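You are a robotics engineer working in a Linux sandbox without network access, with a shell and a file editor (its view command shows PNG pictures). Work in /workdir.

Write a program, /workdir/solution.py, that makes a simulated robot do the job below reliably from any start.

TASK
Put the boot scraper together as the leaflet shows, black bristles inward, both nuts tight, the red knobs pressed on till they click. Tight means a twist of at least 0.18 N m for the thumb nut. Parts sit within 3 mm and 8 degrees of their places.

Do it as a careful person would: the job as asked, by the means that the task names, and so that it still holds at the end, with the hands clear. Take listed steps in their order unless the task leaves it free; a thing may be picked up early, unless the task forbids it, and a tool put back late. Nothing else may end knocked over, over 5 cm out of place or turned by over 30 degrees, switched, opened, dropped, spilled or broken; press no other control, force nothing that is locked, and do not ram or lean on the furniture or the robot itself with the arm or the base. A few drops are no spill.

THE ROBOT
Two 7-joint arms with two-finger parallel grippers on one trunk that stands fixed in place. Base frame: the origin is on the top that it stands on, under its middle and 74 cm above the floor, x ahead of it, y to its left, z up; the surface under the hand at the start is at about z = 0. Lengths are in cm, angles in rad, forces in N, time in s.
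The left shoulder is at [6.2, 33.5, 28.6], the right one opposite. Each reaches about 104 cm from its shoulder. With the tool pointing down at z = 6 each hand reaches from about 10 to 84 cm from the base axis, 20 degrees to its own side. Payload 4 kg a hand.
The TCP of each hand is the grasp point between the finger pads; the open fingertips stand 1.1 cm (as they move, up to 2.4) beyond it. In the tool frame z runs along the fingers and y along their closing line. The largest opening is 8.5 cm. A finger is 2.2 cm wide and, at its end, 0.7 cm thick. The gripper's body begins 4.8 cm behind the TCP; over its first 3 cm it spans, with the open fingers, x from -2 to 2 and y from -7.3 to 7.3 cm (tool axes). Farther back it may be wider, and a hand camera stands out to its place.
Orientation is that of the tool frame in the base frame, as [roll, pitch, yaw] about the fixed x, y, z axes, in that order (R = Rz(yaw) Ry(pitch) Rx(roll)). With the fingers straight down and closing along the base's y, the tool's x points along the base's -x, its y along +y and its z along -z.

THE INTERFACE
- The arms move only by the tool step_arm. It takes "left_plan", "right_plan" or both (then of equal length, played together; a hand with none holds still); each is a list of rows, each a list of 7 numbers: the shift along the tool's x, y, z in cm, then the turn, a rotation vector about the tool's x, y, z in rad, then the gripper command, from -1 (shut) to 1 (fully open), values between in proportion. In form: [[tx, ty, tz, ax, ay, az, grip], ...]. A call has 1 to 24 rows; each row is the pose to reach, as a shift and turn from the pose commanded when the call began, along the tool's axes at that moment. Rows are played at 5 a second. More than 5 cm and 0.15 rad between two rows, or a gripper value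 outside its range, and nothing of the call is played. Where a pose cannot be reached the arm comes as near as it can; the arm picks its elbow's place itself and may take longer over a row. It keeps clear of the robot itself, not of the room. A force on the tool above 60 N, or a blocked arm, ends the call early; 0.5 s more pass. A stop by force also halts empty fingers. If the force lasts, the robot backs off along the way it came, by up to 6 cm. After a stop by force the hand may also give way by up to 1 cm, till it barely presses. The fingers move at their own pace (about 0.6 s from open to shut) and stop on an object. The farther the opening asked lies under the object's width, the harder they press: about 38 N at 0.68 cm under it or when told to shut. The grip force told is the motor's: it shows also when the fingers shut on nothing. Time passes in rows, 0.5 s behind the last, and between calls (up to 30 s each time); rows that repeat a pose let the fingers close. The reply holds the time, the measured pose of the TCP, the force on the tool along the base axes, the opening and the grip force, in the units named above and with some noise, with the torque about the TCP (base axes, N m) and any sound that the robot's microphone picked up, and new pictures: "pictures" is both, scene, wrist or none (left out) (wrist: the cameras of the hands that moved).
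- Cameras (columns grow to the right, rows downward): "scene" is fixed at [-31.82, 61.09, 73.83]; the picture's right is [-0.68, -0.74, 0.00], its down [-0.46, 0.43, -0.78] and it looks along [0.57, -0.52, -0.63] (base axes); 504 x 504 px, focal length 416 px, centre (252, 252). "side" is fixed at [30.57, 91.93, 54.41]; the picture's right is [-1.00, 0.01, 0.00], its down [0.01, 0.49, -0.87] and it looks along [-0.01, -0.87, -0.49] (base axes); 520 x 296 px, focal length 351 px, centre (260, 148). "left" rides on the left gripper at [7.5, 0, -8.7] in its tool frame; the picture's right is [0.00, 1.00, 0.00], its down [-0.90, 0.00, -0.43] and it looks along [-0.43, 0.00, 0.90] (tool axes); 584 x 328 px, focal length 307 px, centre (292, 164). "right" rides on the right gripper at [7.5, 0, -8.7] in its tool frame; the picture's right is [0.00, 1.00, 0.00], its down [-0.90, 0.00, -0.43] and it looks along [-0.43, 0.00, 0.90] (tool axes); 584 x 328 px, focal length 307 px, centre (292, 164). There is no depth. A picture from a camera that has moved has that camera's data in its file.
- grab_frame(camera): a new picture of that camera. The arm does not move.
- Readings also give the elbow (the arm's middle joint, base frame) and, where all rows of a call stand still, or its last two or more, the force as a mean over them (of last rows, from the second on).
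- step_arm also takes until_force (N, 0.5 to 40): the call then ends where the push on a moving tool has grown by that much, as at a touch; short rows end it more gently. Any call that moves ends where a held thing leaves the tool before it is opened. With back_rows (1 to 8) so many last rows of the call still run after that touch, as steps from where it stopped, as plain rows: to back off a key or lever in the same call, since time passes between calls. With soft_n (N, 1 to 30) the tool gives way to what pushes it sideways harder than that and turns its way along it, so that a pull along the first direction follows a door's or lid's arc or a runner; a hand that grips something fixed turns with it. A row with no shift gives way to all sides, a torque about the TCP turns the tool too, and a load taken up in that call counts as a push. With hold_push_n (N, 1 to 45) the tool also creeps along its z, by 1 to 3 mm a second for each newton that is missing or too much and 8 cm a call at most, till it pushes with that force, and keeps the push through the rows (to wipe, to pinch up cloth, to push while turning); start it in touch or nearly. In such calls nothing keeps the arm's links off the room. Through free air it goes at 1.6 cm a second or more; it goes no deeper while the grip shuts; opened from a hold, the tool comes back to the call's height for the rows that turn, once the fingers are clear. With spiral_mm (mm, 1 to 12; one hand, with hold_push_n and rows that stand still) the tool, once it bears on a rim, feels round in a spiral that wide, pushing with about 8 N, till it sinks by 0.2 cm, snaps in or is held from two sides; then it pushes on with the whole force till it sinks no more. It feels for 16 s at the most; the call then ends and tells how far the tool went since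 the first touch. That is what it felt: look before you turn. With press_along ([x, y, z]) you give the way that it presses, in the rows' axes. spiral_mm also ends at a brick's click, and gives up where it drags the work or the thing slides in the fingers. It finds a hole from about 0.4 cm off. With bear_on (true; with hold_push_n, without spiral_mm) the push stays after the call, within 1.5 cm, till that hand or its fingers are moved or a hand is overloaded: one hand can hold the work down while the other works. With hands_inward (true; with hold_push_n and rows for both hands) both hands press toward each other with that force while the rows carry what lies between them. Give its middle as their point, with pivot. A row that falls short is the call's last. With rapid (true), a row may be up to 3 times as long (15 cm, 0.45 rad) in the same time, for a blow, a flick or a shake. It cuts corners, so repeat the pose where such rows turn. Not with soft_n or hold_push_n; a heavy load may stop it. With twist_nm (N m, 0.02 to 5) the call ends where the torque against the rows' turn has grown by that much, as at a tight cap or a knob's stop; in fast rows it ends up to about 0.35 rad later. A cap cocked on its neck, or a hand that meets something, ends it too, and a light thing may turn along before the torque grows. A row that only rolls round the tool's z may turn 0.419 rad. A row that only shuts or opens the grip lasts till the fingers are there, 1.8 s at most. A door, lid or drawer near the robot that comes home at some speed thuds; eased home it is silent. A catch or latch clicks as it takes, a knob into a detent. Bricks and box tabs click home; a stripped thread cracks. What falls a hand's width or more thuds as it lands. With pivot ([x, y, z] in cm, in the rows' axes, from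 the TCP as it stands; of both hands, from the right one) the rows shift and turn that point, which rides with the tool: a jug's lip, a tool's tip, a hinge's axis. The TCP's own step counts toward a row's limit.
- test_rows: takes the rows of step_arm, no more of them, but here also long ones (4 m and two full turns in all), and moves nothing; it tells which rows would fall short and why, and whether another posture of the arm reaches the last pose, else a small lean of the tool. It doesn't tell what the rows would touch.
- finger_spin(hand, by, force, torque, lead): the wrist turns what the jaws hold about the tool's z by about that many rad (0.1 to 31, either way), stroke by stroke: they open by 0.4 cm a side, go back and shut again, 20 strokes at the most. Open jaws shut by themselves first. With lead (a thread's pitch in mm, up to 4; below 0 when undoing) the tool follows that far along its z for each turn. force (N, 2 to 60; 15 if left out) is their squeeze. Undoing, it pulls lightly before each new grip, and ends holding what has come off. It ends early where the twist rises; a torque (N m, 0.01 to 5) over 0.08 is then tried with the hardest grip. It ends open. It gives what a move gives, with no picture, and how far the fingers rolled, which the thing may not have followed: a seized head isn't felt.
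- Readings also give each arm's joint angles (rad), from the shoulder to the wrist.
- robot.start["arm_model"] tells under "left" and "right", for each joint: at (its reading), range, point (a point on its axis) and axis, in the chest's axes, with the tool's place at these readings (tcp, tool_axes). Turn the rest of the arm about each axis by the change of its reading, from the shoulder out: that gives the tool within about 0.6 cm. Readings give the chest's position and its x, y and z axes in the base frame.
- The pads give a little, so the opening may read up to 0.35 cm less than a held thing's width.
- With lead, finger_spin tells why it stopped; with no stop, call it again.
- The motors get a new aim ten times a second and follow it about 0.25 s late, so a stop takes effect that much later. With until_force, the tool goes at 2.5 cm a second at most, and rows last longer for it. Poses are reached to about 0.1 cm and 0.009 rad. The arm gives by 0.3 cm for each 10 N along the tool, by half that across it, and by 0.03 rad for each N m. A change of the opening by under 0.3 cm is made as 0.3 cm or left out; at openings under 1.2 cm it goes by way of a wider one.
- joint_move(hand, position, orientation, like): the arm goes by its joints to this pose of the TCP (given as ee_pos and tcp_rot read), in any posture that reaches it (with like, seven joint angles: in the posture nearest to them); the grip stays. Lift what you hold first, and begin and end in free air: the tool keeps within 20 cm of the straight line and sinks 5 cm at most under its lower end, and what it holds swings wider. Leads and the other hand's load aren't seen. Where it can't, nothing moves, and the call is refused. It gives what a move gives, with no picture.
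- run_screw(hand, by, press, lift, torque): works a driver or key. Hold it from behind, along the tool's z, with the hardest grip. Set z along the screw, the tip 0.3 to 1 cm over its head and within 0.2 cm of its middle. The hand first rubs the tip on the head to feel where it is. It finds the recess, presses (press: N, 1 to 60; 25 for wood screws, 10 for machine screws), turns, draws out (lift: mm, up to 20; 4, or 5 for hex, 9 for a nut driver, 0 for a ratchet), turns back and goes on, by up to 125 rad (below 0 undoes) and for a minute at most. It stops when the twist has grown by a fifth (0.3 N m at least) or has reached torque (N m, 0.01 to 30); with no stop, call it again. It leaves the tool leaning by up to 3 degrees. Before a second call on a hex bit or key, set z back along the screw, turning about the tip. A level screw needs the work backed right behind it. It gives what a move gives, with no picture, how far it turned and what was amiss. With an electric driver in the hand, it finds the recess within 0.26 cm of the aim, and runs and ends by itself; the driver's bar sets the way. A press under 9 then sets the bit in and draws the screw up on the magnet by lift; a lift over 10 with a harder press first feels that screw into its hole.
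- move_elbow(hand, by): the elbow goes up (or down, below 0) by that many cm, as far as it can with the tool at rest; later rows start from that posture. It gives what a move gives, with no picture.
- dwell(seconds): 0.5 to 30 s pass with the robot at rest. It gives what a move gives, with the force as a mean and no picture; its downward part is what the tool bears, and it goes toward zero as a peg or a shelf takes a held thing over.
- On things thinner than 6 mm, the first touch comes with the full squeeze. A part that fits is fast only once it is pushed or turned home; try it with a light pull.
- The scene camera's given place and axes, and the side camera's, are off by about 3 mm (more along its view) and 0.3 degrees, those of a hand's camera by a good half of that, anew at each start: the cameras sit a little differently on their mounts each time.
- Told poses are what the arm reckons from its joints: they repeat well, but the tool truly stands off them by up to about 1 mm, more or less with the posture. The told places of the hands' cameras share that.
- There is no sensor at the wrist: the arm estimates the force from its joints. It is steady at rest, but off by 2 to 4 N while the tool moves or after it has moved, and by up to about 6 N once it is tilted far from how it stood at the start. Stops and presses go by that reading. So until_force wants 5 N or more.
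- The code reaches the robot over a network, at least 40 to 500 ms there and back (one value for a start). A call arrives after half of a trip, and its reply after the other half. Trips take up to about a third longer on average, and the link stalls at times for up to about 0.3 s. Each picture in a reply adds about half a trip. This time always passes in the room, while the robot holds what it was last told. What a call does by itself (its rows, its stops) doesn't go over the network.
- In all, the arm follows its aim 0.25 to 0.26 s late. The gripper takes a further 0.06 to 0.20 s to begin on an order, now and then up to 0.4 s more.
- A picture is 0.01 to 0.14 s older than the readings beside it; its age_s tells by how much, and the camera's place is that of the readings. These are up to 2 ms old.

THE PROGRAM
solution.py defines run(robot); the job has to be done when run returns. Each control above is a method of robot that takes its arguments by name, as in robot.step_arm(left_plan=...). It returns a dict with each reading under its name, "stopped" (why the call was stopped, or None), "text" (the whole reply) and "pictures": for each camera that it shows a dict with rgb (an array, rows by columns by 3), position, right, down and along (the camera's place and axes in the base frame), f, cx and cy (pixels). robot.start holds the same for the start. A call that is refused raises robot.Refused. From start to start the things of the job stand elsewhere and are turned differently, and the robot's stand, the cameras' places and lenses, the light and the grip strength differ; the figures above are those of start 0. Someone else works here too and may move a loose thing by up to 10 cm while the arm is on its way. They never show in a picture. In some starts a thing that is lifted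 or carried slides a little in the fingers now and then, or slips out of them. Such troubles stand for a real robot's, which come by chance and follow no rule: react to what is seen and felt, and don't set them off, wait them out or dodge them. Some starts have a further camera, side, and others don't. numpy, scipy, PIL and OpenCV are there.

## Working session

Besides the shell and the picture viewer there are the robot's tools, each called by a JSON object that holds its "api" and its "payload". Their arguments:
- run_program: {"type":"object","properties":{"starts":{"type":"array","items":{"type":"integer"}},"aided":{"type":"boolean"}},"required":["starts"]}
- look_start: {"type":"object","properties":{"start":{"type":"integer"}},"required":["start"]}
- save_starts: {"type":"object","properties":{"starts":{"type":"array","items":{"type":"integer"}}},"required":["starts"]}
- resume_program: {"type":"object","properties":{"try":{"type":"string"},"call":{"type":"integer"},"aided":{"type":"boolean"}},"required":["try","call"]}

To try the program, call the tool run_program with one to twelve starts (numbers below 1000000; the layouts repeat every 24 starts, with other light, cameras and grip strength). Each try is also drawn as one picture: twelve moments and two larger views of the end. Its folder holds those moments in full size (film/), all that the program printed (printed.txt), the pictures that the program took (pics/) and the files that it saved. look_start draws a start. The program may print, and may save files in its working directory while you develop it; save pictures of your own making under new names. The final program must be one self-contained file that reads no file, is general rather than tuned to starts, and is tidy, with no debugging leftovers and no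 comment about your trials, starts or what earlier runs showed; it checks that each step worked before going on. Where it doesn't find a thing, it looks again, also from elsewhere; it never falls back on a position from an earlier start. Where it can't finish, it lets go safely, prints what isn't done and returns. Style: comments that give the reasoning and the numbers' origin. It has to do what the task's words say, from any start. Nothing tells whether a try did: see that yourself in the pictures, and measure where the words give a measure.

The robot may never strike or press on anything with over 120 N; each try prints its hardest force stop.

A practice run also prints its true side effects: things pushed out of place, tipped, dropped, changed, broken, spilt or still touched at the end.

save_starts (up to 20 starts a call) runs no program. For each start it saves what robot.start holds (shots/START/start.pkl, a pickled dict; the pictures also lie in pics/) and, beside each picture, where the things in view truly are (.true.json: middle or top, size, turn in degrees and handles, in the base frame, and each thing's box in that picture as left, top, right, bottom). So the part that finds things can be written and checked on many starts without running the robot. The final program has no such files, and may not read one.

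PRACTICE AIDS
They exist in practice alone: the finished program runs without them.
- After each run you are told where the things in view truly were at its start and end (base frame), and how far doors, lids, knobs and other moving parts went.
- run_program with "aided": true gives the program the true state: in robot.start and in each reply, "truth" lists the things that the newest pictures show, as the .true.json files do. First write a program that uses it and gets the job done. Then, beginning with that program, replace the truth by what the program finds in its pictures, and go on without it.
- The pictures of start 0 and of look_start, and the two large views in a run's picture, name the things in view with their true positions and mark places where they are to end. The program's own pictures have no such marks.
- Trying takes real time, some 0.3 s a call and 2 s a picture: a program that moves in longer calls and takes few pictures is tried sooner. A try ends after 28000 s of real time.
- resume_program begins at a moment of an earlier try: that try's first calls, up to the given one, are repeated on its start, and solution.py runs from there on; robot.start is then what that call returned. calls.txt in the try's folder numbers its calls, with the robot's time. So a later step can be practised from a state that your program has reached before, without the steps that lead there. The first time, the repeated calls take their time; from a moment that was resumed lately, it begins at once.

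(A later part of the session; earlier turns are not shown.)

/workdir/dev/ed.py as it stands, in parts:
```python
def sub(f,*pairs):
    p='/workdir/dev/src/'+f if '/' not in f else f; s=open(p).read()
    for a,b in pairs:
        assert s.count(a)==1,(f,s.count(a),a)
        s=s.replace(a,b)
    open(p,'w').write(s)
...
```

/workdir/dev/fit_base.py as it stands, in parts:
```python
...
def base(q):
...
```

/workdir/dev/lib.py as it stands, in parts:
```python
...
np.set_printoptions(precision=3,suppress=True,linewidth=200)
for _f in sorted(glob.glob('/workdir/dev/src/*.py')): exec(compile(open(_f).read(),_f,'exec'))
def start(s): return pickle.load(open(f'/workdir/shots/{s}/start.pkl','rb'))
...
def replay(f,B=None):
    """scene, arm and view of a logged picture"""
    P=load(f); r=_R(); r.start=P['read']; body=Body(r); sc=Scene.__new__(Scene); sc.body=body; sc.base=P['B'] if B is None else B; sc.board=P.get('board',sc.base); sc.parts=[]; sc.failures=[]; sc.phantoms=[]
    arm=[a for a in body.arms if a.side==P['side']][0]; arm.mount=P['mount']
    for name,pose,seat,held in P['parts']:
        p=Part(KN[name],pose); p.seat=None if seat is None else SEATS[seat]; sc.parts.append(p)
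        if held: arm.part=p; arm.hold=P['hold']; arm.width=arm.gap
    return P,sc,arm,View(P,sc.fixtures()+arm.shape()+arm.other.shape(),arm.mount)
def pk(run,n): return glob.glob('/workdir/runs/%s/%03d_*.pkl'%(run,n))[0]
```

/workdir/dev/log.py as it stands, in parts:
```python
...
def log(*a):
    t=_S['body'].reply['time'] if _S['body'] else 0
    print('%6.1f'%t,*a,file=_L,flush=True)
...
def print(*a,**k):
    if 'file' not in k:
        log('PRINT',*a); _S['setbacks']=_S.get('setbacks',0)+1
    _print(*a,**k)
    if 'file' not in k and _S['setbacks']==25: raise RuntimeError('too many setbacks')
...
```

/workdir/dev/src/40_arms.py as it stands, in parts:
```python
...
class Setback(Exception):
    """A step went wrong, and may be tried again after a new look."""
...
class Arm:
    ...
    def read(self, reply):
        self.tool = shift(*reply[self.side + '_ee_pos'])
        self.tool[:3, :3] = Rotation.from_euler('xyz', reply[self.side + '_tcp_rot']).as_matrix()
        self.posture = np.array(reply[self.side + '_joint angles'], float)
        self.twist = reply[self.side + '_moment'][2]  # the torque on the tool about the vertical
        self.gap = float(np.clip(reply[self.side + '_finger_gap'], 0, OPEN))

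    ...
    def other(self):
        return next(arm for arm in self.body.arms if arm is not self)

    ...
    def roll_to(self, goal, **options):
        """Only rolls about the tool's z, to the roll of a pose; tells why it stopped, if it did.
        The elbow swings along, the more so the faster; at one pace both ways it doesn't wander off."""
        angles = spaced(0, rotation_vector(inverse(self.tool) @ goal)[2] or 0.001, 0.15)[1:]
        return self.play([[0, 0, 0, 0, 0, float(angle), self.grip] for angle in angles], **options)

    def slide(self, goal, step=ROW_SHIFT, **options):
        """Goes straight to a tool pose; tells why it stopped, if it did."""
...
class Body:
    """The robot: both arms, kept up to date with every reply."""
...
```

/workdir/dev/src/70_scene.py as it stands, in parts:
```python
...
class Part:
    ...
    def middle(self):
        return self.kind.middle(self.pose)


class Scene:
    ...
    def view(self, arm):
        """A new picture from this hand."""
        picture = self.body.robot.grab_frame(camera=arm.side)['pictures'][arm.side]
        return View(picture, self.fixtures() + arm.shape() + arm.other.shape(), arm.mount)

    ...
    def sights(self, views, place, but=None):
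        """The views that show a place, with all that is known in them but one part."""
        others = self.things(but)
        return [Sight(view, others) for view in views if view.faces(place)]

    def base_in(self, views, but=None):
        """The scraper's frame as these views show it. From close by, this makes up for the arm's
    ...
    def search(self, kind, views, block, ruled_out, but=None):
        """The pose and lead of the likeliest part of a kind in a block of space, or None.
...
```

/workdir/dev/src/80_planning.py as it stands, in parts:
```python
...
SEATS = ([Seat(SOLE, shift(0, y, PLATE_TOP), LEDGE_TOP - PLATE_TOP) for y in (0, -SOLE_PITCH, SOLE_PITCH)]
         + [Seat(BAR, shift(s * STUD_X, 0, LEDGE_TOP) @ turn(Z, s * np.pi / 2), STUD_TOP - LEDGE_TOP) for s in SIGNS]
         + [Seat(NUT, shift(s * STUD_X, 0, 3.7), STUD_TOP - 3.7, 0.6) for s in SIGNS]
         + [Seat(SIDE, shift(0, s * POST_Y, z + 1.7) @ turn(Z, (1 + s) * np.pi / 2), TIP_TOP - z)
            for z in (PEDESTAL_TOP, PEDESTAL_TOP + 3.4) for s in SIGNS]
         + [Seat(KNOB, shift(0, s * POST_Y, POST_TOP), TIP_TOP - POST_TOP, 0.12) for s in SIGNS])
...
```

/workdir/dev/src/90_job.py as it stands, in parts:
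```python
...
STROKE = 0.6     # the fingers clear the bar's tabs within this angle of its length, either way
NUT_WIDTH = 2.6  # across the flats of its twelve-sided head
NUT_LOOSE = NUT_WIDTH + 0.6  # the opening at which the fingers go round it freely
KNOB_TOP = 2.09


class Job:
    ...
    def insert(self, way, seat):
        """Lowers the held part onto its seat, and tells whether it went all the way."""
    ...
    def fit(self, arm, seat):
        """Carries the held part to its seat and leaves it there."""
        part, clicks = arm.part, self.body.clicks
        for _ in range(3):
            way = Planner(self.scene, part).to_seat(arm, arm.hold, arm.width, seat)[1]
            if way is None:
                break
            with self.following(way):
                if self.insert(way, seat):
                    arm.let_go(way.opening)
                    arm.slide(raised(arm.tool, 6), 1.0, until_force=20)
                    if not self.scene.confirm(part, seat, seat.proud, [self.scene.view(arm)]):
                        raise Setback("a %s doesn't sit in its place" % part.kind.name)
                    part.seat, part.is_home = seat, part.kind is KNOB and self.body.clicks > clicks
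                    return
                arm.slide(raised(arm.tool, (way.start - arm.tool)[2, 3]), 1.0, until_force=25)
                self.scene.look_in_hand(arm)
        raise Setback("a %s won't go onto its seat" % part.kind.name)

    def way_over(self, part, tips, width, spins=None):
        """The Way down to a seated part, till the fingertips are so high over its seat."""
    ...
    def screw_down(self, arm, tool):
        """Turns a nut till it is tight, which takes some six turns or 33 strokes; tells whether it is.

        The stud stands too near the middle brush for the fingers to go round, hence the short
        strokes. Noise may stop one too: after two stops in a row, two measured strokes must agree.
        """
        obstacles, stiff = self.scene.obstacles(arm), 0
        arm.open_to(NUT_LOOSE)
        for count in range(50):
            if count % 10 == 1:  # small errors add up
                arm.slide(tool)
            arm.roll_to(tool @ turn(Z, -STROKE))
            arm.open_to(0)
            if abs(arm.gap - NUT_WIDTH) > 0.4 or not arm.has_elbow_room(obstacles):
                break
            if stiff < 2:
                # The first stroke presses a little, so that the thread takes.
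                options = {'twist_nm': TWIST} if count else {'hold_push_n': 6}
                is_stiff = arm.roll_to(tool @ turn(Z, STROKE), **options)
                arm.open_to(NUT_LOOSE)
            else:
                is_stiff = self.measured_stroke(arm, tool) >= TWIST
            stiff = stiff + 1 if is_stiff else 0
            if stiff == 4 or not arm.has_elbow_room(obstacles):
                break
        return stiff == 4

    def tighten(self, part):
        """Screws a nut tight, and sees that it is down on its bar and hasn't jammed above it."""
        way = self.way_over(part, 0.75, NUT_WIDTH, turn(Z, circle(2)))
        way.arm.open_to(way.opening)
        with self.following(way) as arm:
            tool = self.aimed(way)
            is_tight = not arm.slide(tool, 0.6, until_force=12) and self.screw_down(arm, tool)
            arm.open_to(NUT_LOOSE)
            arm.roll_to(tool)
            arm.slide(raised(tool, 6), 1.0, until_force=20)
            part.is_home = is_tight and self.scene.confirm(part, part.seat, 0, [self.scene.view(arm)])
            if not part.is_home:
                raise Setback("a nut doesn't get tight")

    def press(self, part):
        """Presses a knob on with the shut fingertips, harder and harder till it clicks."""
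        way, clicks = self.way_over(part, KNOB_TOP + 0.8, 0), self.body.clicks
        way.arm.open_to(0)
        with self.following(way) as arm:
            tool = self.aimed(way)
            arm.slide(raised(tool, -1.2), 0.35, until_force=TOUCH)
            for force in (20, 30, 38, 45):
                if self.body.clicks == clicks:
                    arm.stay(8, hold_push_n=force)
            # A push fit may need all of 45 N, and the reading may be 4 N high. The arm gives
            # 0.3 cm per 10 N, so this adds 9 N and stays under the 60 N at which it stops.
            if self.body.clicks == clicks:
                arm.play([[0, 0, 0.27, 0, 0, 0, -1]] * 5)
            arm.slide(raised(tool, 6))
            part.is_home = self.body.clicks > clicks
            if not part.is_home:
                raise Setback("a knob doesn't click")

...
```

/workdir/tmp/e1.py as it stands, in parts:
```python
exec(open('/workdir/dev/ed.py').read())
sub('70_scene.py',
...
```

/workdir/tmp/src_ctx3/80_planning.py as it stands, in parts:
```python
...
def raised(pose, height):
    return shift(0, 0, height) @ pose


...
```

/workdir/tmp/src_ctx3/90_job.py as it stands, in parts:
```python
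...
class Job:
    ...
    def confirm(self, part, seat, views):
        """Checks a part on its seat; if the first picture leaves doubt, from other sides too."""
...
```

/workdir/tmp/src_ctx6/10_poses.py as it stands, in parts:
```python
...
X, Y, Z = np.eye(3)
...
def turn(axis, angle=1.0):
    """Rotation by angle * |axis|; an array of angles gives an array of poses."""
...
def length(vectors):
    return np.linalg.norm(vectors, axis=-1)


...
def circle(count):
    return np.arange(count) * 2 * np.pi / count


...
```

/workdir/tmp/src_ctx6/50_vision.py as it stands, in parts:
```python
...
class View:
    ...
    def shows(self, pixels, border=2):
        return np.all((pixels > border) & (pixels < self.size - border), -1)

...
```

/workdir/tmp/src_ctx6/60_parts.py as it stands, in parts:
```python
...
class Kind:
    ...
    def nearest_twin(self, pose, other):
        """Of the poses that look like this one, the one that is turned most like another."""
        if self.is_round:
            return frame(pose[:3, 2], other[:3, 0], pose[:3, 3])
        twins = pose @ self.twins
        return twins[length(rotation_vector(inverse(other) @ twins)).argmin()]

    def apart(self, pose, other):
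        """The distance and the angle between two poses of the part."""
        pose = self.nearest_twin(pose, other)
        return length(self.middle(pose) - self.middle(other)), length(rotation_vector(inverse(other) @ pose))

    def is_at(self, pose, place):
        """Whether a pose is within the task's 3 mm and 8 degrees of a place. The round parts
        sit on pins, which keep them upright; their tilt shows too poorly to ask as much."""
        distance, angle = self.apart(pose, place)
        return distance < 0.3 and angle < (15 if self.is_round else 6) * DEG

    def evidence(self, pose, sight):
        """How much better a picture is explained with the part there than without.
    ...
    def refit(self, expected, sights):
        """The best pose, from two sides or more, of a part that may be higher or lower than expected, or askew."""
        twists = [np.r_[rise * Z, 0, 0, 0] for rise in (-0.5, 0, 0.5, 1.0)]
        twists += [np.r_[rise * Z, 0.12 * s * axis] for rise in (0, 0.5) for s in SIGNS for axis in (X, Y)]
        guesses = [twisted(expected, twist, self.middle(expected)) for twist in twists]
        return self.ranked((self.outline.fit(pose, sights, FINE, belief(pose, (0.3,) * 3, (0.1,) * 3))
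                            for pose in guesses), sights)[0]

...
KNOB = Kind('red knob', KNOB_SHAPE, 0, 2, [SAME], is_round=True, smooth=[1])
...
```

```bash
cd /workdir && export OMP_NUM_THREADS=1 && sed -n 1,60p dev/src/80_planning.py && cat > tmp/c246.py <<'E'
import sys; sys.path.insert(0,'/workdir/dev')
from lib import *
run='026_start246'
R=[replay(pk(run,n)) for n in (116,117,118,119)]
views=[r[3] for r in R]; P,sc,arm,_=R[-1]
seat=SEATS[11]; part=min((p for p in sc.parts if p.kind is KNOB),key=lambda p:length(p.middle-(sc.base@seat.pose)[:3,3]))
print(seat.proud,seat.entry)
for k in (2,3,4):
  for h in (seat.proud,0):
    v=views[:k]; sights=sc.sights(v,part.middle,part)
    e=KNOB.nearest_twin(sc.base_in(v,part)@raised(seat.pose,h),part.pose); seen=KNOB.refit(e,sights)[1]
    print(k,len(sights),h,KNOB.middle(seen)-KNOB.middle(e),KNOB.apart(seen,e),KNOB.shows(seen,sights))
E
python3 tmp/c246.py
```

```text
# --------------------------------------------------------------- planning

class Grasp:
    """A way to hold a part: the tool's pose in the part's frame, and the width between the pads."""

    def __init__(self, closing, approach, tips, width, cost=0.0):
        self.pose = frame(approach, np.cross(closing, approach), tips) @ shift(0, 0, -fingertip(width))
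        self.width, self.cost = width, cost

    def squared(self, kind, hold):
        """A hold as it is once the pads have centred the part and squared it up. Only the
        part's place and pitch between them stay as they were."""
        planned = inverse(self.pose)
        twist = twist_between(planned, kind.nearest_twin(inverse(hold), planned), kind.middle(planned))
        return inverse(twisted(planned, twist * [1, 0, 1, 0, 1, 0], kind.middle(planned)))


def fan(closing, approach, tips, width, cost):
    """Grasps pitched about the closing line, whose pads' corners all reach equally deep."""
    return [Grasp(closing, apply(turn(closing, pitch), approach), tips - approach * PAD_HALF * abs(np.sin(pitch)),
                  width, cost + 4 * pitch ** 2) for pitch in np.array([0, 20, -20, 35, -35, 50, -50]) * DEG]


def grasps_round(heights, width):
    """Grasps across a round part from all sides, with the tips a little past its middle."""
    return [Grasp(Y, approach, height * Z + depth * approach, width, 4 * (0.45 - depth) + 2 * (height - heights[0]))
            for approach in apply(turn(Y, circle(24)), Z) for height in heights for depth in (0.45, 0.25)]


# Long parts are best held off their middle, so that the camera sees most of them. A brush is held
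# across its wood; one that lies on a flank can only be held across wood and bristles. A bar is held
# by the edges of a tab, which leaves its holes in view.
GRASPS = {
    SOLE: [grasp for x, cost in ((-3.0, 0), (-1.5, 1.5), (3.0, 3), (-4.8, 3), (4.8, 5))
           for grasp in fan(Y, -Z, (x, 0, 0.65), 3.16, cost) + fan(Y, -Z, (x, 0, 1.05), 3.16, cost + 1.5)
           + fan(Y, Z, (x, 0, 1.6), 3.16, cost)
           + [g for s in SIGNS for depth in (1.5, 1.0)
              for g in fan(Z, s * Y, (x, s * (depth - 1.58), 2.18), 4.36, cost + 3 - 2 * depth)]],
    BAR: [grasp for s, t in itertools.product(SIGNS, SIGNS)
          for grasp in fan(t * X, -Z, (s * 4.91, 1.03, 0.7), 4.18, 2 + 2 * t)
          + fan(t * X, unit(Z + Y), (s * 4.91, 1.8, 1.6), 4.18, 1)
          + fan(t * Z, Y, (s * 1.2, 0.5, 0.145), 0.29, 3)],
    SIDE: [grasp for x, cost in ((2.5, 0), (-2.5, 0.7), (4.0, 2), (-4.0, 2.5))
           for grasp in [g for s in SIGNS for g in fan(s * Y, -Z, (s * x, 1.275, -0.3), 5.15, cost)]
           + fan(Z, Y, (x, 0.3, 0), 3.36, cost + 1) + fan(Z, -Y, (x, 0.1, 0), 3.36, cost + 1)],
    NUT: grasps_round([1.09], 2.6),
    KNOB: grasps_round([0.9, 1.3], 2.56),
}
# How a part may be put down: the axis that it tips about; its ways of lying, as an angle about that
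# axis and the number of regrasps still needed from there; and how far off it may be let go and still
# drop into them. That is less than the angle at which its weight passes its edge, 39 degrees for a sole.
RESTS = {
    SOLE: (X, ((0, 0), (90, 1), (-90, 1)), (0, 15, 25, 30, 34)),
    BAR: (X, ((0, 0),), (0, 15, 30, 40)),
    SIDE: (X, ((0, 0), (180, 0), (90, 1)), (0, 15, 25, 30, 35)),
    NUT: (Y, ((0, 0), (90, 1), (-90, 1)), (0, 15)),
    KNOB: (Y, ((0, 0), (90, 1), (-90, 1)), (0, 15, 30)),
}
0.12 1.0999999999999996
2 2 0.12 [-0.137  0.028 -0.364] (np.float64(0.3902026913938021), np.float64(0.08019873499662178)) True
2 2 0 [-0.136  0.025 -0.251] (np.float64(0.2863811841070682), np.float64(0.07989069044331991)) True
3 3 0.12 [-0.106  0.043 -0.34 ] (np.float64(0.3586496773971706), np.float64(0.08151112392878868)) True
3 3 0 [-0.105  0.043 -0.219] (np.float64(0.2468482223567771), np.float64(0.08104425048356584)) True
4 4 0.12 [-0.114  0.042 -0.34 ] (np.float64(0.3614649195639845), np.float64(0.052259337616140364)) True
4 4 0 [-0.114  0.042 -0.221] (np.float64(0.25257148272070973), np.float64(0.050887057734927556)) True
```

```bash
cd /workdir && grep -ho "heard: [a-z ,]*" runs/02[2-6]*/log.txt | sort | uniq -c; grep -n "force on the tool.*60\|above 60\|over 60\|too high\|exceed" runs/026_start251/log.txt | cut -c1-300 | head; grep -c . runs/026_start251/log.txt; ls runs | tail -30
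```

```text
     70 heard: snap
      2 heard: snap 
      6 heard: thud 
594:1014.2       step_ l 2 {} [20.61  0.75  6.64] F [-0.6 -0.7  0.4] Mz -0.1 gap 3.52 el [16. 15. 65.] stops so far: 1, the hardest at 60 N | stopped in row 1 (left hand): the force on the tool passed its limit at 60 N (the readings are from after the stop); the commanded pose is now the measured on
1050
022_start3
022_start4
022_start5
022_start6
023_start103
023_start104
023_start105
023_start106
023_start110
023_start114
023_start117
023_start118
023_start119
023_start96
023_start97
023_start98
024_start103
025_start103
026_start243
026_start244
026_start245
026_start246
026_start251
026_start252
026_start253
026_start255
026_start256
026_start257
026_start259
026_start260
```

```bash
cd /workdir && sed -n 60,298p dev/src/80_planning.py
```

```text
}


class Seat:
    """A part's place, in the scraper's frame. The part meets its guide `entry` above it, and stays
    `proud` of it until it is screwed or pressed home."""

    def __init__(self, kind, pose, entry, proud=0.0):
        self.kind, self.pose, self.entry, self.proud = kind, pose, entry, proud


# In the leaflet's order. Each bar's tabs and each side brush's bristles point inward.
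SEATS = ([Seat(SOLE, shift(0, y, PLATE_TOP), LEDGE_TOP - PLATE_TOP) for y in (0, -SOLE_PITCH, SOLE_PITCH)]
         + [Seat(BAR, shift(s * STUD_X, 0, LEDGE_TOP) @ turn(Z, s * np.pi / 2), STUD_TOP - LEDGE_TOP) for s in SIGNS]
         + [Seat(NUT, shift(s * STUD_X, 0, 3.7), STUD_TOP - 3.7, 0.6) for s in SIGNS]
         + [Seat(SIDE, shift(0, s * POST_Y, z + 1.7) @ turn(Z, (1 + s) * np.pi / 2), TIP_TOP - z)
            for z in (PEDESTAL_TOP, PEDESTAL_TOP + 3.4) for s in SIGNS]
         + [Seat(KNOB, shift(0, s * POST_Y, POST_TOP), TIP_TOP - POST_TOP, 0.12) for s in SIGNS])
HOVER, STANDOFF = 2.2, 7.0  # a held part waits so high over its guide, an empty hand so far before a part


def slant(tools):
    return angle_between(tools[..., :3, 2], -Z)


def crowding(gap):
    """The cost of working with so little room; positions are good to about a millimetre."""
    return np.inf if gap < 0.12 else 16 * max(0.6 - gap, 0) ** 2


def cheapest(candidates, complete, patience=150):
    """The least total cost and its result. Each candidate comes with the cost known
    beforehand; `complete` gives the rest, which takes longer, and the result."""
    best, best_result = np.inf, None
    for count, (cost, *candidate) in enumerate(sorted(candidates, key=lambda entry: entry[0])):
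        if cost >= best or (count >= patience and best_result is not None):
            break
        more, result = complete(*candidate)
        if cost + more < best:
            best, best_result = cost + more, result
    return best, best_result


class Way:
    """Straight moves of the tool: it starts from `posture`, works at `tool` with the
    fingers `opening` apart when they are open, and leaves along `track`."""

    def __init__(self, arm, posture, track, opening):
        self.arm, self.posture, self.opening = arm, posture, opening
        self.start, self.tool, *self.exit = track


class Planner:
    """Finds the grasps and ways for one part, in the scene as it is now."""

    def __init__(self, scene, part):
        self.scene, self.part, self.kind = scene, part, part.kind
        self.obstacles = {arm: scene.obstacles(arm, part) + SELF_GUARD for arm in scene.body.arms}
        self.spins = turn(Z, circle(24)) if self.kind.is_round else self.kind.twins

    def room(self, obstacles, tool, hold, width, back):
        """The gap round the gripper, shut on the part and as it comes or leaves open
        along `back`, and the opening that makes this gap widest."""
        points, radii = gripper_balls(round(width, 1))
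        shut = obstacles.clearance(apply(tool, points), radii, 1.0)
        if shut < 0.12:
            return shut, width
        obstacles = obstacles + self.kind.shape.at(tool @ inverse(hold))
        tools = np.array([shift(*back * part) for part in (0, 0.12, 0.3, 0.6, 1)]) @ tool
        best = -np.inf, width
        for opening in width + np.array([1.4, 0.9, 0.6]):
            if best[0] < (opening - width) / 2:
                points, radii = gripper_balls(round(opening, 1))
                best = max(best, (obstacles.clearance(apply(tools, points), radii, 1.0), opening))
        return min(shut, best[0]), best[1]

    def reaches(self, arm, tracks):
        """For each track of tool poses that the arm can follow: the least cost, the track's
        number, and its postures, the best family first."""
        options, costs = postures(arm.side, tracks.reshape(-1, 4, 4))
        options = options.reshape(tracks.shape[:2] + options.shape[1:])
        costs = (costs.reshape(options.shape[:3]).max(1) + 0.3 * effort(arm.posture, options[:, 0])
                 + 4 * np.abs(np.diff(options, axis=1)).max((1, 3)) ** 2)
        return [(cost.min(), k, options[k][:, cost.argsort()[:np.isfinite(cost).sum()]])
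                for k, cost in enumerate(costs) if np.isfinite(cost.min())]

    def free_posture(self, arm, track, families):
        """The posture from which the links stay clear along a track that hasn't failed before, or None."""
        if any(side == arm.side and np.allclose(track[1], tool, atol=0.45) for side, tool in self.scene.failures):
            return None
        return next((path[0] for path in np.swapaxes(families, 0, 1)[:8]
                     if arm.link_clearance(path, self.obstacles[arm], SWAY) >= ROOM), None)

    def way(self, arm, track, families, hold, width, back):
        """The cost for lack of room, and the Way along a track if there is one."""
        gap, opening = self.room(self.obstacles[arm], track[1], hold, width, back)
        posture = self.free_posture(arm, track, families) if np.isfinite(crowding(gap)) else None
        return (np.inf, None) if posture is None else (crowding(gap), Way(arm, posture, track, opening))

    def to_seat(self, arm, hold, width, seat, spins=None):
        """The cost and the Way of bringing the part straight down onto a seat."""
        tools = self.scene.base @ seat.pose @ (self.spins if spins is None else spins) @ hold
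        tools, rise = tools[slant(tools) < 25 * DEG], seat.entry + HOVER
        if not len(tools):
            return np.inf, None
        tracks = np.stack([raised(tools, rise), tools], 1)
        return cheapest([(cost + 14 * slant(tools[k]) ** 2, k, families)
                         for cost, k, families in self.reaches(arm, tracks)],
                        lambda k, families: self.way(arm, tracks[k], families, hold, width, rise * Z), 4)

    def releases(self, hold, width, drop=0.0):
        """How the part could be let go so high over a bare board: cost, pose then, and pose once it has settled."""
        axis, rests, leans = RESTS[self.kind]
        found, floor = [], box(PLANK, 60, 60, (-9, 0))
        for (angle, regrasps), lean in itertools.product(rests, {s * lean for s in SIGNS for lean in leans}):
            poses = turn(axis, np.array([angle + lean, angle]) * DEG) @ shift(*-self.kind.outline.middle)
            pose, settled = (raised(pose, height - apply(pose, self.kind.points)[:, 2].min())
                             for pose, height in zip(poses, (drop, 0)))
            tool = pose @ hold
            if slant(tool) < 68 * DEG:
                gap = self.room(floor, tool, hold, width, -4 * tool[:3, 2])[0]
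                found.append((20 * regrasps + 12 * (lean * DEG) ** 2 + 4 * slant(tool) ** 2 + crowding(gap),
                              pose, settled))
        return sorted((entry for entry in found if np.isfinite(entry[0])), key=lambda entry: entry[0])

    def spots(self):
        """Places and headings on the board or the table where the part would lie free, with their costs."""
        board, found = self.scene.board, []
        others = self.scene.things(self.part) + (BOARD[1:] + STATION).at(board) + MAST + COLUMNS
        half, breadth = self.kind.outline.radius - 1.5, np.ptp(self.kind.points[:, 1]) / 2
        for x, y, heading in itertools.product(np.arange(-27, 28, 3), np.arange(-42, 43, 3), circle(12)):
            spot = shift(x, y, 0) @ turn(Z, heading)
            spine = apply(spot, np.outer(spaced(-half, half, 2), X))
            past_edge = np.max(np.abs(spine[:, :2]) - (BOARD_X, BOARD_Y), 1)
            if past_edge.max() < -breadth - 1 or past_edge.min() > breadth + 2.5:
                level = BOARD_TOP if past_edge.max() < 0 else 0
                gap = others.clearance(apply(board, spine + (level + 0.5) * Z), breadth, 7)
                if gap > 2.3:
                    found.append((0.15 * (7 - gap) ** 2 + 0.03 * np.hypot(x, y) + (0 if level else 1.5),
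                                  board @ raised(spot, level)))
        return sorted(found, key=lambda entry: entry[0])[:300]

    def to_board(self, arm, hold, width, drop=0.0):
        """The cost of putting the part down on the board, with the Way and the pose it will settle in."""
        def place(pose, settled):
            tools = np.array([spot for _, spot in self.spots]) @ pose @ hold
            tracks = np.stack([raised(tools, 4), tools, tools @ shift(0, 0, -5)], 1)

            def check(k, families):
                cost, way = self.way(arm, tracks[k], families, hold, width, -5 * tools[k, :3, 2])
                return cost, (way, self.spots[k][1] @ settled)

            return cheapest([(cost + self.spots[k][0], k, families)
                             for cost, k, families in self.reaches(arm, tracks)], check, 12)

        return cheapest(self.releases(hold, width, drop), place, 1) if self.spots else (np.inf, None)

    def pick(self, seat=None):
        """The best grasp and the Way to it, for going on to a seat or else to the board; or None."""
        pose = self.part.pose
        if self.kind.is_round:  # with its y level, a round part on its side can be taken from above
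            pose = frame(pose[:3, 2], Z, pose[:3, 3])
        # The part first rises off any peg or post, then leaves the way that the hand came.
        cloud = apply(pose, self.kind.points)
        guides = (BASE.at(self.scene.base) + BOARD.at(self.scene.board)).near(cloud, 0.1).bounds()[1][:, 2]
        rise = max([1.0, *(guides - cloud[:, 2].min() + 0.6)])
        candidates = []
        for grasp in GRASPS[self.kind]:
            tools = pose @ self.spins @ grasp.pose
            tools = tools[(slant(tools) < 56 * DEG) & (np.abs(tools[:, 2, 1]) < 0.4)]
            if seat:
                onward = 0 if slant(grasp.pose) < 25 * DEG or slant(grasp.pose @ HALF_Y) < 25 * DEG else np.inf
            else:
                onward = len(tools) and min([np.inf] + [r[0] for r in self.releases(grasp.pose, grasp.width)])
            if len(tools) and np.isfinite(onward):
                backed = tools @ shift(0, 0, -STANDOFF)
                tracks = np.stack([backed, tools, raised(tools, rise), raised(backed, rise)], 1)
                candidates += [(cost + grasp.cost + onward + 4 * slant(tools[k]) ** 2 + arm.reluctance(pose[:3, 3]),
                                arm, grasp, onward, tracks[k], families)
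                               for arm in self.scene.body.arms for cost, k, families in self.reaches(arm, tracks)]

        @functools.lru_cache(None)
        def going_on(arm, grasp):
            if seat:
                return self.to_seat(arm, grasp.pose, grasp.width, seat)[0]
            return self.to_board(arm, grasp.pose, grasp.width)[0]

        def complete(arm, grasp, onward, track, families):
            cost, way = self.way(arm, track, families, grasp.pose, grasp.width, -STANDOFF * track[1, :3, 2])
            return (cost + going_on(arm, grasp) - onward, (grasp, way)) if way else (np.inf, None)

        return cheapest(candidates, complete, 60)[1]

    def shove(self):
        """The Way to push the part into the open with shut fingers, and its pose then; or None."""
        pose, middle = self.part.pose, self.part.middle
        cloud = apply(pose, self.kind.points)
        floor = cloud[:, 2].min()
        others = (self.scene.fixtures() + self.scene.things(self.part)).near(cloud, 12)
        body = cloud[cloud[:, 2] > floor + 0.4]
        walls = others[others.bounds()[1][:, 2] > floor + 0.4]

        def gaps(push):
            return walls.distances(body + push).min(0, initial=3)

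        candidates, hold = [], Grasp(Y, -Z, (0, 0, 0), 0).pose
        for heading in levelled(pose) @ turn(Z, circle(12 if self.kind.is_round else 4)):
            along = heading[:3, 0]
            behind = np.max((middle - cloud) @ along)
            push = along * max(3.5, 0.9 * behind)
            x, y, _ = apply(inverse(self.scene.board), middle + push)
            is_free = min(gaps(push * part).min() for part in (0.25, 0.5, 0.75, 1)) > min(0, gaps(0).min()) - 0.3
            gain = gaps(push).mean() - gaps(0).mean()
            if is_free and gain > 0.03 and all(low < v < high for v, (low, high) in zip((x, y), NEAR_BOARD)):
                # The fingers push 0.5 cm over the floor, from 0.8 cm behind the part. The hand
                # is upright, or leans back or aside.
                tips = frame(Z, along, (*(middle - along * (behind + PAD_HALF + 0.8))[:2], floor + 0.5))
                leans = [np.eye(4)] + [raised(turn(axis, angle), PAD_HALF * np.sin(angle))
                                       for axis in (-Y, X, -X) for angle in (20 * DEG, 35 * DEG)]
                tools = (tips @ np.array(leans)[:, None] @ turn(Z, circle(4)) @ hold).reshape(-1, 4, 4)
                ends = shift(*push + 0.8 * along) @ tools
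                lifted = raised(shift(*-along / 2) @ ends, 6)
                tracks = np.stack([tools @ shift(0, 0, -STANDOFF), tools, ends, lifted], 1)
                candidates += [(cost - 20 * gain + arm.reluctance(middle) + 8 * slant(tools[k]),
                                arm, tracks[k], families, push)
                               for arm in self.scene.body.arms for cost, k, families in self.reaches(arm, tracks)]

        def complete(arm, track, families, push):
            points, radii = gripper_balls(0)
            obstacles = self.obstacles[arm]
            gap = min((obstacles + self.part.shape).clearance(apply(along_line(*track[:2], 5), points), radii),
                      obstacles.clearance(apply(along_line(*track[1:3], 8), points), radii))
            posture = self.free_posture(arm, track, families)
            if posture is None:
                return np.inf, None
            return crowding(gap), (Way(arm, posture, track, 0), shift(*push) @ pose)

        return cheapest(candidates, complete)[1]
```

```bash
cd /workdir && sed -n 540,600p runs/026_start251/log.txt | cut -c1-150
```

```text
 934.3    examine -> thumb nut at [-2.8 20.9  1.9] tilt 1 err [ 0.06  0.02 -0.09] tilt 1/0 cpu 0.7
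 934.3 take thumb nut left slant 14 open +1.4 hold [-0.55  0.    3.14]
 937.2       step_ l 2 {} [28.65 22.77 12.83] F [-0.8  1.4  0.4] Mz -0.15 gap 4.04 el [17. 25. 68.] 
 942.0       joint l 0 {'dq': 0.01} [28.11 20.88 11.08] F [ 0.5  1.1 -0.3] Mz -0.02 gap 4.04 el [20. 25. 68.] 
 942.0     view 074_take
 945.4       step_ l 2 {'until_force': 12} [27.21 21.47  6.77] F [-0.4  0.8  1.8] Mz -0.05 gap 4.04 el [23. 24. 66.] 
 947.2       step_ l 5 {'until_force': 12} [26.53 21.68  4.25] F [1.2 0.5 1.2] Mz -0.07 gap 4.04 el [25. 22. 64.] 
 948.8       step_ l 2 {} [26.56 21.67  4.28] F [1.  0.3 1.5] Mz -0.08 gap 2.64 el [25. 22. 65.] 
 950.0       step_ l 2 {'until_force': 15} [26.74 21.67  5.29] F [-0.2  0.1 -1.4] Mz -0.15 gap 2.64 el [24. 23. 65.] 
 953.8       step_ l 9 {'until_force': 15} [27.97 20.94 12.05] F [-0.5  1.  -1.1] Mz -0.07 gap 2.64 el [19. 26. 68.] 
 953.8     view 075_hand
 953.8    in hand moved [-0.04 -0.03 -0.02] [-0.29  0.04  0.07] err [-0.03  0.   -0.04] tilt 1/2
 956.9       joint l 0 {'dq': 0.01} [27.94 20.98 24.1 ] F [ 0.   0.3 -2.2] Mz -0.12 gap 2.64 el [11. 30. 70.] 
 959.3       joint l 0 {'dq': 0.02} [21.11  0.76 16.44] F [1.5 1.9 0.8] Mz -0.13 gap 2.64 el [16. 18. 67.] 
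 960.7       joint l 0 {'dq': 0.01} [21.09  0.81 11.52] F [-0.9 -0.1 -0.3] Mz -0.34 gap 2.64 el [17. 15. 65.] 
 961.9       step_ l 1 {'until_force': 15} [21.14  0.79 10.42] F [-0.5  1.3  0.8] Mz -0.18 gap 2.64 el [17. 14. 64.] 
 961.9 insert seat 6 left slant 14 open +0.6
 961.9     view 076_hand
 961.9    in hand moved [-0.03  0.03  0.01] [ 0.23 -0.   -0.06] err [-0.02 -0.03 -0.07] tilt 0/1
 961.9    base_in -> [-0.12 -0.05 -0.08 -0.06 -0.09  0.07] cpu 0.0
 964.3       step_ l 1 {'until_force': 12} [21.02  0.71  8.9 ] F [ 1.8 -0.2  1.3] Mz -0.07 gap 2.64 el [18. 13. 64.] 
 964.3     view 077_hand
 964.3    in hand moved [-0.   -0.01  0.  ] [-0.02 -0.05  0.01] err [-0.04  0.   -0.09] tilt 0/1
 964.3    base_in -> [-0.12 -0.06 -0.09 -0.07 -0.04  0.13] cpu 0.0
 966.1       step_ l 1 {'until_force': 12} [21.02  0.74  8.6 ] F [1.  0.4 0.9] Mz -0.07 gap 2.64 el [18. 13. 64.] 
 968.1       step_ l 5 {'until_force': 8.0} [21.07  0.78  7.36] F [-0.6  1.5  1.9] Mz -0.06 gap 2.60 el [19. 13. 63.] stopped in row 5 (left hand): th
 969.9       step_ l 5 {'hold_push_n': 10} [21.07  0.78  7.35] F [-1.1  2.6  9.2] Mz -0.05 gap 2.60 el [19. 13. 63.] 
 969.9    insert -> True off [-0.05 -0.01  0.57] cpu 0.6
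 971.7       step_ l 2 {} [21.07  0.78  7.35] F [-0.7  1.3  1.6] Mz -0.05 gap 3.28 el [19. 13. 63.] 
 974.9       step_ l 7 {'until_force': 20} [21.06  0.73 13.05] F [-0.1  1.5 -1.1] Mz -0.15 gap 3.28 el [17. 16. 66.] 
 974.9     view 078_fit
 978.0       joint l 0 {'dq': 0.04} [16.66 -2.73 15.86] F [-1.6 -1.2  0.9] Mz -0.17 gap 3.28 el [ 7. 11. 64.] 
 978.0     view 079_confirm
 978.0    base_in -> [-0.1  -0.01 -0.09 -0.13  0.11  0.23] cpu 0.1
 978.0    confirm -> True thumb nut err [ 0.1   0.07 -0.  ] tilt 0/0 cpu 0.4
 978.0 tighten 
 980.1       step_ l 2 {} [16.68 -2.69 15.85] F [-1.5 -1.4  1. ] Mz -0.15 gap 4.00 el [ 7. 11. 64.] 
 984.4       joint l 0 {'dq': 0.01} [20.71  1.11 10.56] F [0.3 0.  0.2] Mz -0.23 gap 4.00 el [13. 18. 67.] 
 984.4     view 080_tighten
 984.4    base_in -> [-0.1  -0.02 -0.07 -0.1  -0.03  0.14] cpu 0.0
 987.6       step_ l 7 {'until_force': 12} [20.57  1.05  6.67] F [0.  1.5 1.4] Mz -0.17 gap 4.00 el [15. 15. 65.] 
 989.0       step_ l 2 {} [20.58  1.    6.7 ] F [-0.1  1.3  1.5] Mz -0.14 gap 3.20 el [14. 15. 65.] 
 990.8       step_ l 5 {} [20.61  1.    6.72] F [0.  0.9 0.3] Mz -0.14 gap 3.20 el [12. 14. 65.] 
 992.4       step_ l 2 {} [20.55  1.04  6.73] F [-0.6  1.8  0.6] Mz -0.14 gap 2.64 el [12. 14. 65.] 
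 995.1       step_ l 9 {'hold_push_n': 6} [20.55  1.06  6.71] F [-2.7  3.8  6.1] Mz -0.3 gap 2.64 el [17. 15. 65.] 
 996.9       step_ l 2 {} [20.55  1.07  6.7 ] F [0.5 1.  1.1] Mz -0.24 gap 3.20 el [17. 15. 65.] 
 998.7       step_ l 5 {} [20.6   1.    6.52] F [-0.5  0.6 -1.3] Mz -0.02 gap 3.20 el [15. 14. 65.] 
1000.6       step_ l 5 {} [20.63  0.99  6.52] F [-1.   0.8  0.3] Mz -0.25 gap 3.20 el [12. 13. 65.] 
1001.9       step_ l 2 {} [20.58  1.05  6.52] F [-2.1  1.9  1.3] Mz -0.17 gap 2.68 el [12. 13. 65.] 
1004.4       step_ l 8 {'twist_nm': 0.3} [20.59  1.04  6.5 ] F [-2.5  2.5  0.2] Mz -0.13 gap 2.68 el [17. 15. 65.] 
1005.8       step_ l 2 {} [20.68  0.82  6.69] F [-1.5  1.6  3.2] Mz -0.19 gap 3.24 el [17. 15. 65.] 
1008.5       step_ l 9 {} [20.56  1.01  6.51] F [ 0.2 -0.1  1.4] Mz -0.14 gap 3.24 el [12. 13. 65.] 
1010.0       step_ l 2 {} [20.56  1.04  6.53] F [-1.8  1.6  1.6] Mz -0.13 gap 2.68 el [12. 13. 65.] 
1013.0       step_ l 9 {'twist_nm': 0.3} [20.57  1.04  6.51] F [-2.3  1.8 -1.5] Mz -0.24 gap 2.68 el [17. 15. 65.] 
1014.2       step_ l 2 {} [20.61  0.75  6.64] F [-0.6 -0.7  0.4] Mz -0.1 gap 3.52 el [16. 15. 65.] stops so far: 1, the hardest at 60 N | stopped in r
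1016.8       step_ l 9 {} [20.63  0.86  6.57] F [ 0.5 -0.8  1.2] Mz -0.2 gap 3.20 el [11. 13. 65.] stops so far: 1, the hardest at 60 N
1018.2       step_ l 2 {} [20.55  1.03  6.53] F [-0.9  1.6  2.3] Mz -0.22 gap 2.68 el [11. 13. 65.] stops so far: 1, the hardest at 60 N
1022.0       step_ l 9 {'twist_nm': 0.3} [20.55  1.07  6.51] F [-0.8  3.9  2.8] Mz -0.22 gap 2.68 el [16. 15. 65.] stops so far: 1, the hardest at 60 
1023.9       step_ l 2 {} [20.55  1.07  6.5 ] F [0.8 0.1 1.2] Mz -0.24 gap 3.24 el [16. 15. 65.] stops so far: 1, the hardest at 60 N
1026.3       step_ l 8 {} [20.65  0.92  6.55] F [-0.6 -0.3 -0.3] Mz -0.09 gap 3.24 el [12. 13. 65.] stops so far: 1, the hardest at 60 N
1028.0       step_ l 2 {} [20.49  0.97  6.58] F [-2.3  1.1  0.2] Mz -0.05 gap 2.68 el [12. 13. 65.] stops so far: 1, the hardest at 60 N
```

```bash
cd /workdir && cat > tmp/zs.py <<'E'
import glob,re,numpy as np
for f in sorted(glob.glob('runs/02[36]_*/log.txt')):
    L=open(f).read().split('\n'); i=0
    while i<len(L):
        if L[i].rstrip().endswith('tighten'):
            j=i+1; Z=[];XY=[]; bz=None
            while j<len(L) and 'tighten ->' not in L[j] and 'SETBACK' not in L[j]:
                m=re.search(r'step_ . (\d+) (\{.*?\}) \[(.*?)\].*gap (\S+)',L[j])
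                if m:
                    p=list(map(float,m[3].split()))
                    if p[2]<7.5: Z.append(p[2]); XY.append(p[:2])
                m=re.search(r'base_in -> \[(.*?)\]',L[j])
                if m and bz is None: bz=float(m[1].split()[2])
                j+=1
            if Z:
                XY=np.array(XY); d=np.linalg.norm(XY-np.median(XY,0),axis=1)
                print(f[5:18],'bz %.2f'%bz,'first',Z[0],Z[4:9],'min %.2f med %.2f max %.2f'%(min(Z),np.median(Z),max(Z)),'dxy %.2f'%d.max(),len(Z))
            i=j
        i+=1
E
python3 tmp/zs.py
```

```text
023_start103/ bz -0.13 first 6.64 [6.65, 6.65, 6.42, 6.45, 6.44] min 6.40 med 6.66 max 6.73 dxy 0.16 166
023_start103/ bz -0.11 first 6.77 [6.76, 6.76, 6.31, 6.27, 6.32] min 6.27 med 6.72 max 6.81 dxy 0.11 170
023_start104/ bz -0.06 first 6.77 [6.72, 6.71, 6.43, 6.48, 6.46] min 6.43 med 6.70 max 6.80 dxy 0.11 162
023_start104/ bz -0.09 first 6.74 [6.72, 6.71, 6.52, 6.48, 6.43] min 6.36 med 6.67 max 6.77 dxy 0.36 170
023_start105/ bz -0.15 first 6.68 [6.65, 6.64, 6.36, 6.32, 6.39] min 6.30 med 6.64 max 6.74 dxy 0.33 199
023_start105/ bz -0.15 first 6.7 [6.71, 6.71, 6.45, 6.44, 6.45] min 6.41 med 6.63 max 6.73 dxy 0.25 170
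023_start106/ bz -0.12 first 6.67 [6.68, 6.67, 6.43, 6.45, 6.45] min 6.37 med 6.67 max 6.76 dxy 0.16 170
023_start106/ bz -0.11 first 6.67 [6.64, 6.64, 6.51, 6.47, 6.49] min 6.44 med 6.67 max 6.80 dxy 0.15 180
023_start110/ bz -0.08 first 6.61 [6.68, 6.67, 6.44, 6.46, 6.47] min 6.40 med 6.68 max 6.74 dxy 0.15 166
023_start110/ bz -0.06 first 6.69 [6.75, 6.74, 6.51, 6.57, 6.61] min 6.45 med 6.69 max 6.78 dxy 0.15 162
023_start114/ bz -0.05 first 6.74 [6.75, 6.75, 6.42, 6.45, 6.47] min 6.42 med 6.73 max 6.83 dxy 0.21 162
023_start114/ bz -0.07 first 6.67 [6.64, 6.63, 6.48, 6.44, 6.46] min 6.41 med 6.73 max 6.83 dxy 0.12 162
023_start117/ bz -0.02 first 6.72 [6.73, 6.73, 6.43, 6.4, 6.45] min 6.38 med 6.72 max 6.78 dxy 0.28 170
023_start117/ bz -0.15 first 6.7 [6.71, 6.71, 6.26, 6.31, 6.3] min 6.24 med 6.65 max 6.77 dxy 0.15 166
023_start118/ bz -0.10 first 6.7 [6.76, 6.75, 6.4, 6.36, 6.38] min 6.33 med 6.70 max 6.79 dxy 0.11 162
023_start118/ bz -0.10 first 6.64 [6.65, 6.64, 6.43, 6.42, 6.46] min 6.37 med 6.72 max 6.82 dxy 0.41 182
023_start119/ bz -0.08 first 6.7 [6.65, 6.65, 6.48, 6.49, 6.48] min 6.44 med 6.71 max 6.80 dxy 0.11 158
023_start119/ bz -0.08 first 6.7 [6.69, 6.58, 6.73, 6.71, 6.71] min 6.58 med 6.74 max 6.82 dxy 0.14 162
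023_start96/l bz -0.11 first 6.7 [6.69, 6.69, 6.44, 6.43, 6.45] min 6.38 med 6.70 max 6.84 dxy 0.14 162
023_start96/l bz -0.10 first 6.66 [6.65, 6.65, 6.55, 6.53, 6.54] min 6.47 med 6.71 max 6.77 dxy 0.09 192
023_start97/l bz -0.12 first 6.72 [6.75, 6.74, 6.46, 6.5, 6.5] min 6.44 med 6.70 max 6.77 dxy 0.12 162
023_start97/l bz -0.07 first 6.78 [6.77, 6.76, 6.4, 6.39, 6.4] min 6.32 med 6.70 max 6.87 dxy 0.16 162
023_start98/l bz 0.08 first 6.85 [6.9, 6.89, 6.55, 6.53, 6.55] min 6.48 med 6.89 max 7.00 dxy 0.15 184
023_start98/l bz 0.05 first 6.9 [6.94, 6.93, 6.56, 6.5, 6.53] min 6.48 med 6.89 max 7.01 dxy 0.13 178
026_start243/ bz -0.15 first 6.62 [6.6, 6.59, 6.52, 6.43, 6.44] min 6.39 med 6.67 max 6.76 dxy 0.11 162
026_start243/ bz -0.10 first 6.68 [6.75, 6.75, 6.46, 6.45, 6.46] min 6.43 med 6.67 max 6.79 dxy 0.42 182
026_start244/ bz -0.13 first 6.62 [6.6, 6.59, 6.25, 6.27, 6.32] min 6.23 med 6.61 max 6.69 dxy 0.16 158
026_start244/ bz -0.15 first 6.7 [6.68, 6.68, 6.42, 6.41, 6.41] min 6.39 med 6.68 max 6.76 dxy 0.11 158
026_start245/ bz -0.11 first 6.6 [6.7, 6.69, 6.45, 6.48, 6.49] min 6.44 med 6.63 max 6.74 dxy 0.15 166
026_start245/ bz -0.16 first 6.65 [6.65, 6.64, 6.43, 6.46, 6.44] min 6.38 med 6.64 max 6.74 dxy 0.19 162
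026_start246/ bz -0.06 first 6.6 [6.67, 6.67, 6.37, 6.35, 6.36] min 6.33 med 6.64 max 6.80 dxy 0.24 162
026_start246/ bz -0.12 first 6.64 [6.64, 6.63, 6.55, 6.58, 6.58] min 6.50 med 6.70 max 6.78 dxy 0.15 162
026_start251/ bz -0.08 first 6.78 [6.77, 6.76, 6.44, 6.43, 6.43] min 6.39 med 6.72 max 6.82 dxy 0.11 166
026_start251/ bz -0.07 first 6.67 [6.71, 6.7, 6.52, 6.52, 6.52] min 6.49 med 6.75 max 6.82 dxy 0.29 174
026_start252/ bz -0.12 first 6.67 [6.69, 6.68, 6.38, 6.37, 6.39] min 6.35 med 6.68 max 6.79 dxy 0.18 162
026_start252/ bz -0.14 first 6.63 [6.65, 6.65, 6.36, 6.44, 6.47] min 6.36 med 6.71 max 6.77 dxy 0.12 166
026_start253/ bz -0.16 first 6.65 [6.66, 6.65, 6.45, 6.37, 6.4] min 6.37 med 6.62 max 6.73 dxy 0.09 162
026_start253/ bz -0.17 first 6.65 [6.62, 6.62, 6.47, 6.53, 6.51] min 6.43 med 6.64 max 6.73 dxy 0.10 162
026_start255/ bz -0.09 first 6.63 [6.68, 6.67, 6.46, 6.49, 6.46] min 6.42 med 6.67 max 6.73 dxy 0.11 162
026_start255/ bz -0.10 first 6.75 [6.7, 6.57, 6.72, 6.69, 6.67] min 6.57 med 6.71 max 6.77 dxy 0.09 162
026_start256/ bz -0.31 first 6.57 [6.52, 6.51, 6.26, 6.24, 6.24] min 6.19 med 6.51 max 6.60 dxy 0.07 166
026_start256/ bz -0.29 first 6.44 [6.45, 6.44, 6.24, 6.19, 6.25] min 6.19 med 6.46 max 6.66 dxy 0.27 162
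026_start257/ bz -0.09 first 6.72 [6.69, 6.68, 6.45, 6.47, 6.49] min 6.42 med 6.75 max 6.82 dxy 0.15 162
026_start257/ bz -0.07 first 6.73 [6.73, 6.73, 6.5, 6.46, 6.47] min 6.44 med 6.74 max 6.85 dxy 0.45 215
026_start259/ bz -0.12 first 6.55 [6.6, 6.6, 6.27, 6.27, 6.3] min 6.27 med 6.63 max 6.74 dxy 0.12 158
026_start259/ bz -0.17 first 6.62 [6.62, 6.62, 6.45, 6.41, 6.45] min 6.37 med 6.64 max 6.70 dxy 0.12 162
026_start260/ bz -0.13 first 6.64 [6.64, 6.63, 6.48, 6.5, 6.53] min 6.43 med 6.66 max 6.75 dxy 0.12 162
026_start260/ bz -0.10 first 6.59 [6.65, 6.52, 6.66, 6.65, 6.64] min 6.52 med 6.68 max 6.74 dxy 0.09 162
```

```bash
cd /workdir && cp -r dev/src tmp/src_ctx7 && python3 - <<'E'
exec(open('/workdir/dev/ed.py').read())
sub('/workdir/dev/src/90_job.py',
("""                    if not self.scene.confirm(part, seat, seat.proud, [self.scene.view(arm)]):
                        raise Setback("a %s doesn't sit in its place" % part.kind.name)
                    part.seat, part.is_home = seat, part.kind is KNOB and self.body.clicks > clicks
                    return
""","""                    is_home = part.kind is KNOB and self.body.clicks > clicks
                    if not self.scene.confirm(part, seat, 0 if is_home else seat.proud, [self.scene.view(arm)]):
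                        raise Setback("a %s doesn't sit in its place" % part.kind.name)
                    part.seat, part.is_home = seat, is_home
                    return
"""),
("""            if count % 10 == 1:  # small errors add up
                arm.slide(tool)
            arm.roll_to(tool @ turn(Z, -STROKE))
""","""            arm.roll_to(tool @ turn(Z, -STROKE))
            if count % 10 == 1:  # the first stroke's push leaves the hand low, and small errors add up
                arm.slide(tool @ turn(Z, -STROKE))
"""),
("""        way = self.way_over(part, 0.75, NUT_WIDTH, turn(Z, circle(2)))
""","""        way = self.way_over(part, NUT_GRIP, NUT_WIDTH, turn(Z, circle(2)))
"""),
("""KNOB_TOP = 2.09
""","""NUT_GRIP = 0.9   # the fingertips' height over its seat: 0.3 above the soles' wood, 0.7 under its top
KNOB_TOP = 2.09
"""),
("""            part.is_home = self.body.clicks > clicks
            if not part.is_home:
""","""            # A knob that bears all this in silence is home too, if its click came while it was put on.
            part.is_home = self.body.clicks > sum(other.is_home for other in self.scene.parts if other.kind is KNOB)
            if not part.is_home:
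"""))
sub('/workdir/dev/src/60_parts.py',
("""        sit on pins, which keep them upright; their tilt shows too poorly to ask as much.\"\"\"
        distance, angle = self.apart(pose, place)
""","""        sit on pins, which keep them upright; their tilt shows too poorly to ask as much.
        Nothing can sit deeper than its seat, so 2 mm of that are put down to the cameras.\"\"\"
        depth = (self.middle(place) - self.middle(pose))[2]
        distance, angle = self.apart(raised(pose, np.clip(depth, 0, 0.2)), place)
"""))
E
grep -n "def raised" -A4 dev/src/10_poses.py; awk 'length>120' dev/src/*.py; python3 tmp/c246.py | head -3; cat dev/build.sh; grep -n "tighten\|1314\|132[0-9]\.\|133[0-9]\." runs/026_start246/calls.txt | head -20; grep -n " 97[0-9]\.\| 98[0-9]\." runs/026_start251/calls.txt | head
```

```text
24:def raised(pose, height):
25-    return shift(0, 0, height) @ pose
26-
27-
28-def frame(z_axis, x_hint, origin):
0.12 1.0999999999999996
2 2 0.12 [-0.137  0.028 -0.364] (np.float64(0.3902026913938021), np.float64(0.08019873499662178)) True
2 2 0 [-0.136  0.025 -0.251] (np.float64(0.2863811841070682), np.float64(0.07989069044331991)) True
#!/bin/bash
cd /workdir; cat dev/src/*.py "$@" > solution.py; python3 -c "import ast;ast.parse(open('solution.py').read())" && wc -l solution.py
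745:745 1321.3 s step_arm
746:746 1322.8 s step_arm
747:747 1323.9 s step_arm
748:748 1327.4 s step_arm
749:749 1327.5 s grab_frame
750:750 1330.0 s joint_move
751:751 1334.5 s joint_move
752:752 1334.6 s test_rows
753:753 1334.8 s grab_frame
754:754 1336.4 s step_arm
755:755 1336.5 s grab_frame
756:756 1337.9 s step_arm
757:757 1339.6 s step_arm
478:478 971.7 s step_arm
479:479 974.9 s step_arm
480:480 975.2 s grab_frame
481:481 978.0 s joint_move
482:482 978.3 s grab_frame
483:483 980.1 s step_arm
484:484 984.4 s joint_move
485:485 984.7 s test_rows
486:486 985.0 s grab_frame
487:487 987.6 s step_arm
```

```bash
cd /workdir && export OMP_NUM_THREADS=1 && sed -n 757,764p runs/026_start246/calls.txt && python3 dev/mkres.py 026_start246 116 && cat >> tmp/x_res.py <<'E'
_bi=Body.__init__
def _b(self,robot):
    _bi(self,robot); self.clicks=1
Body.__init__=_b
E
dev/build.sh dev/log.py tmp/x_res.py
```

```text
757 1339.6 s step_arm
758 1341.3 s step_arm
759 1343.1 s step_arm
760 1346.2 s step_arm
761 1346.4 s grab_frame
762 1350.0 s joint_move
763 1353.2 s joint_move
764 1356.0 s joint_move
2384 solution.py
```

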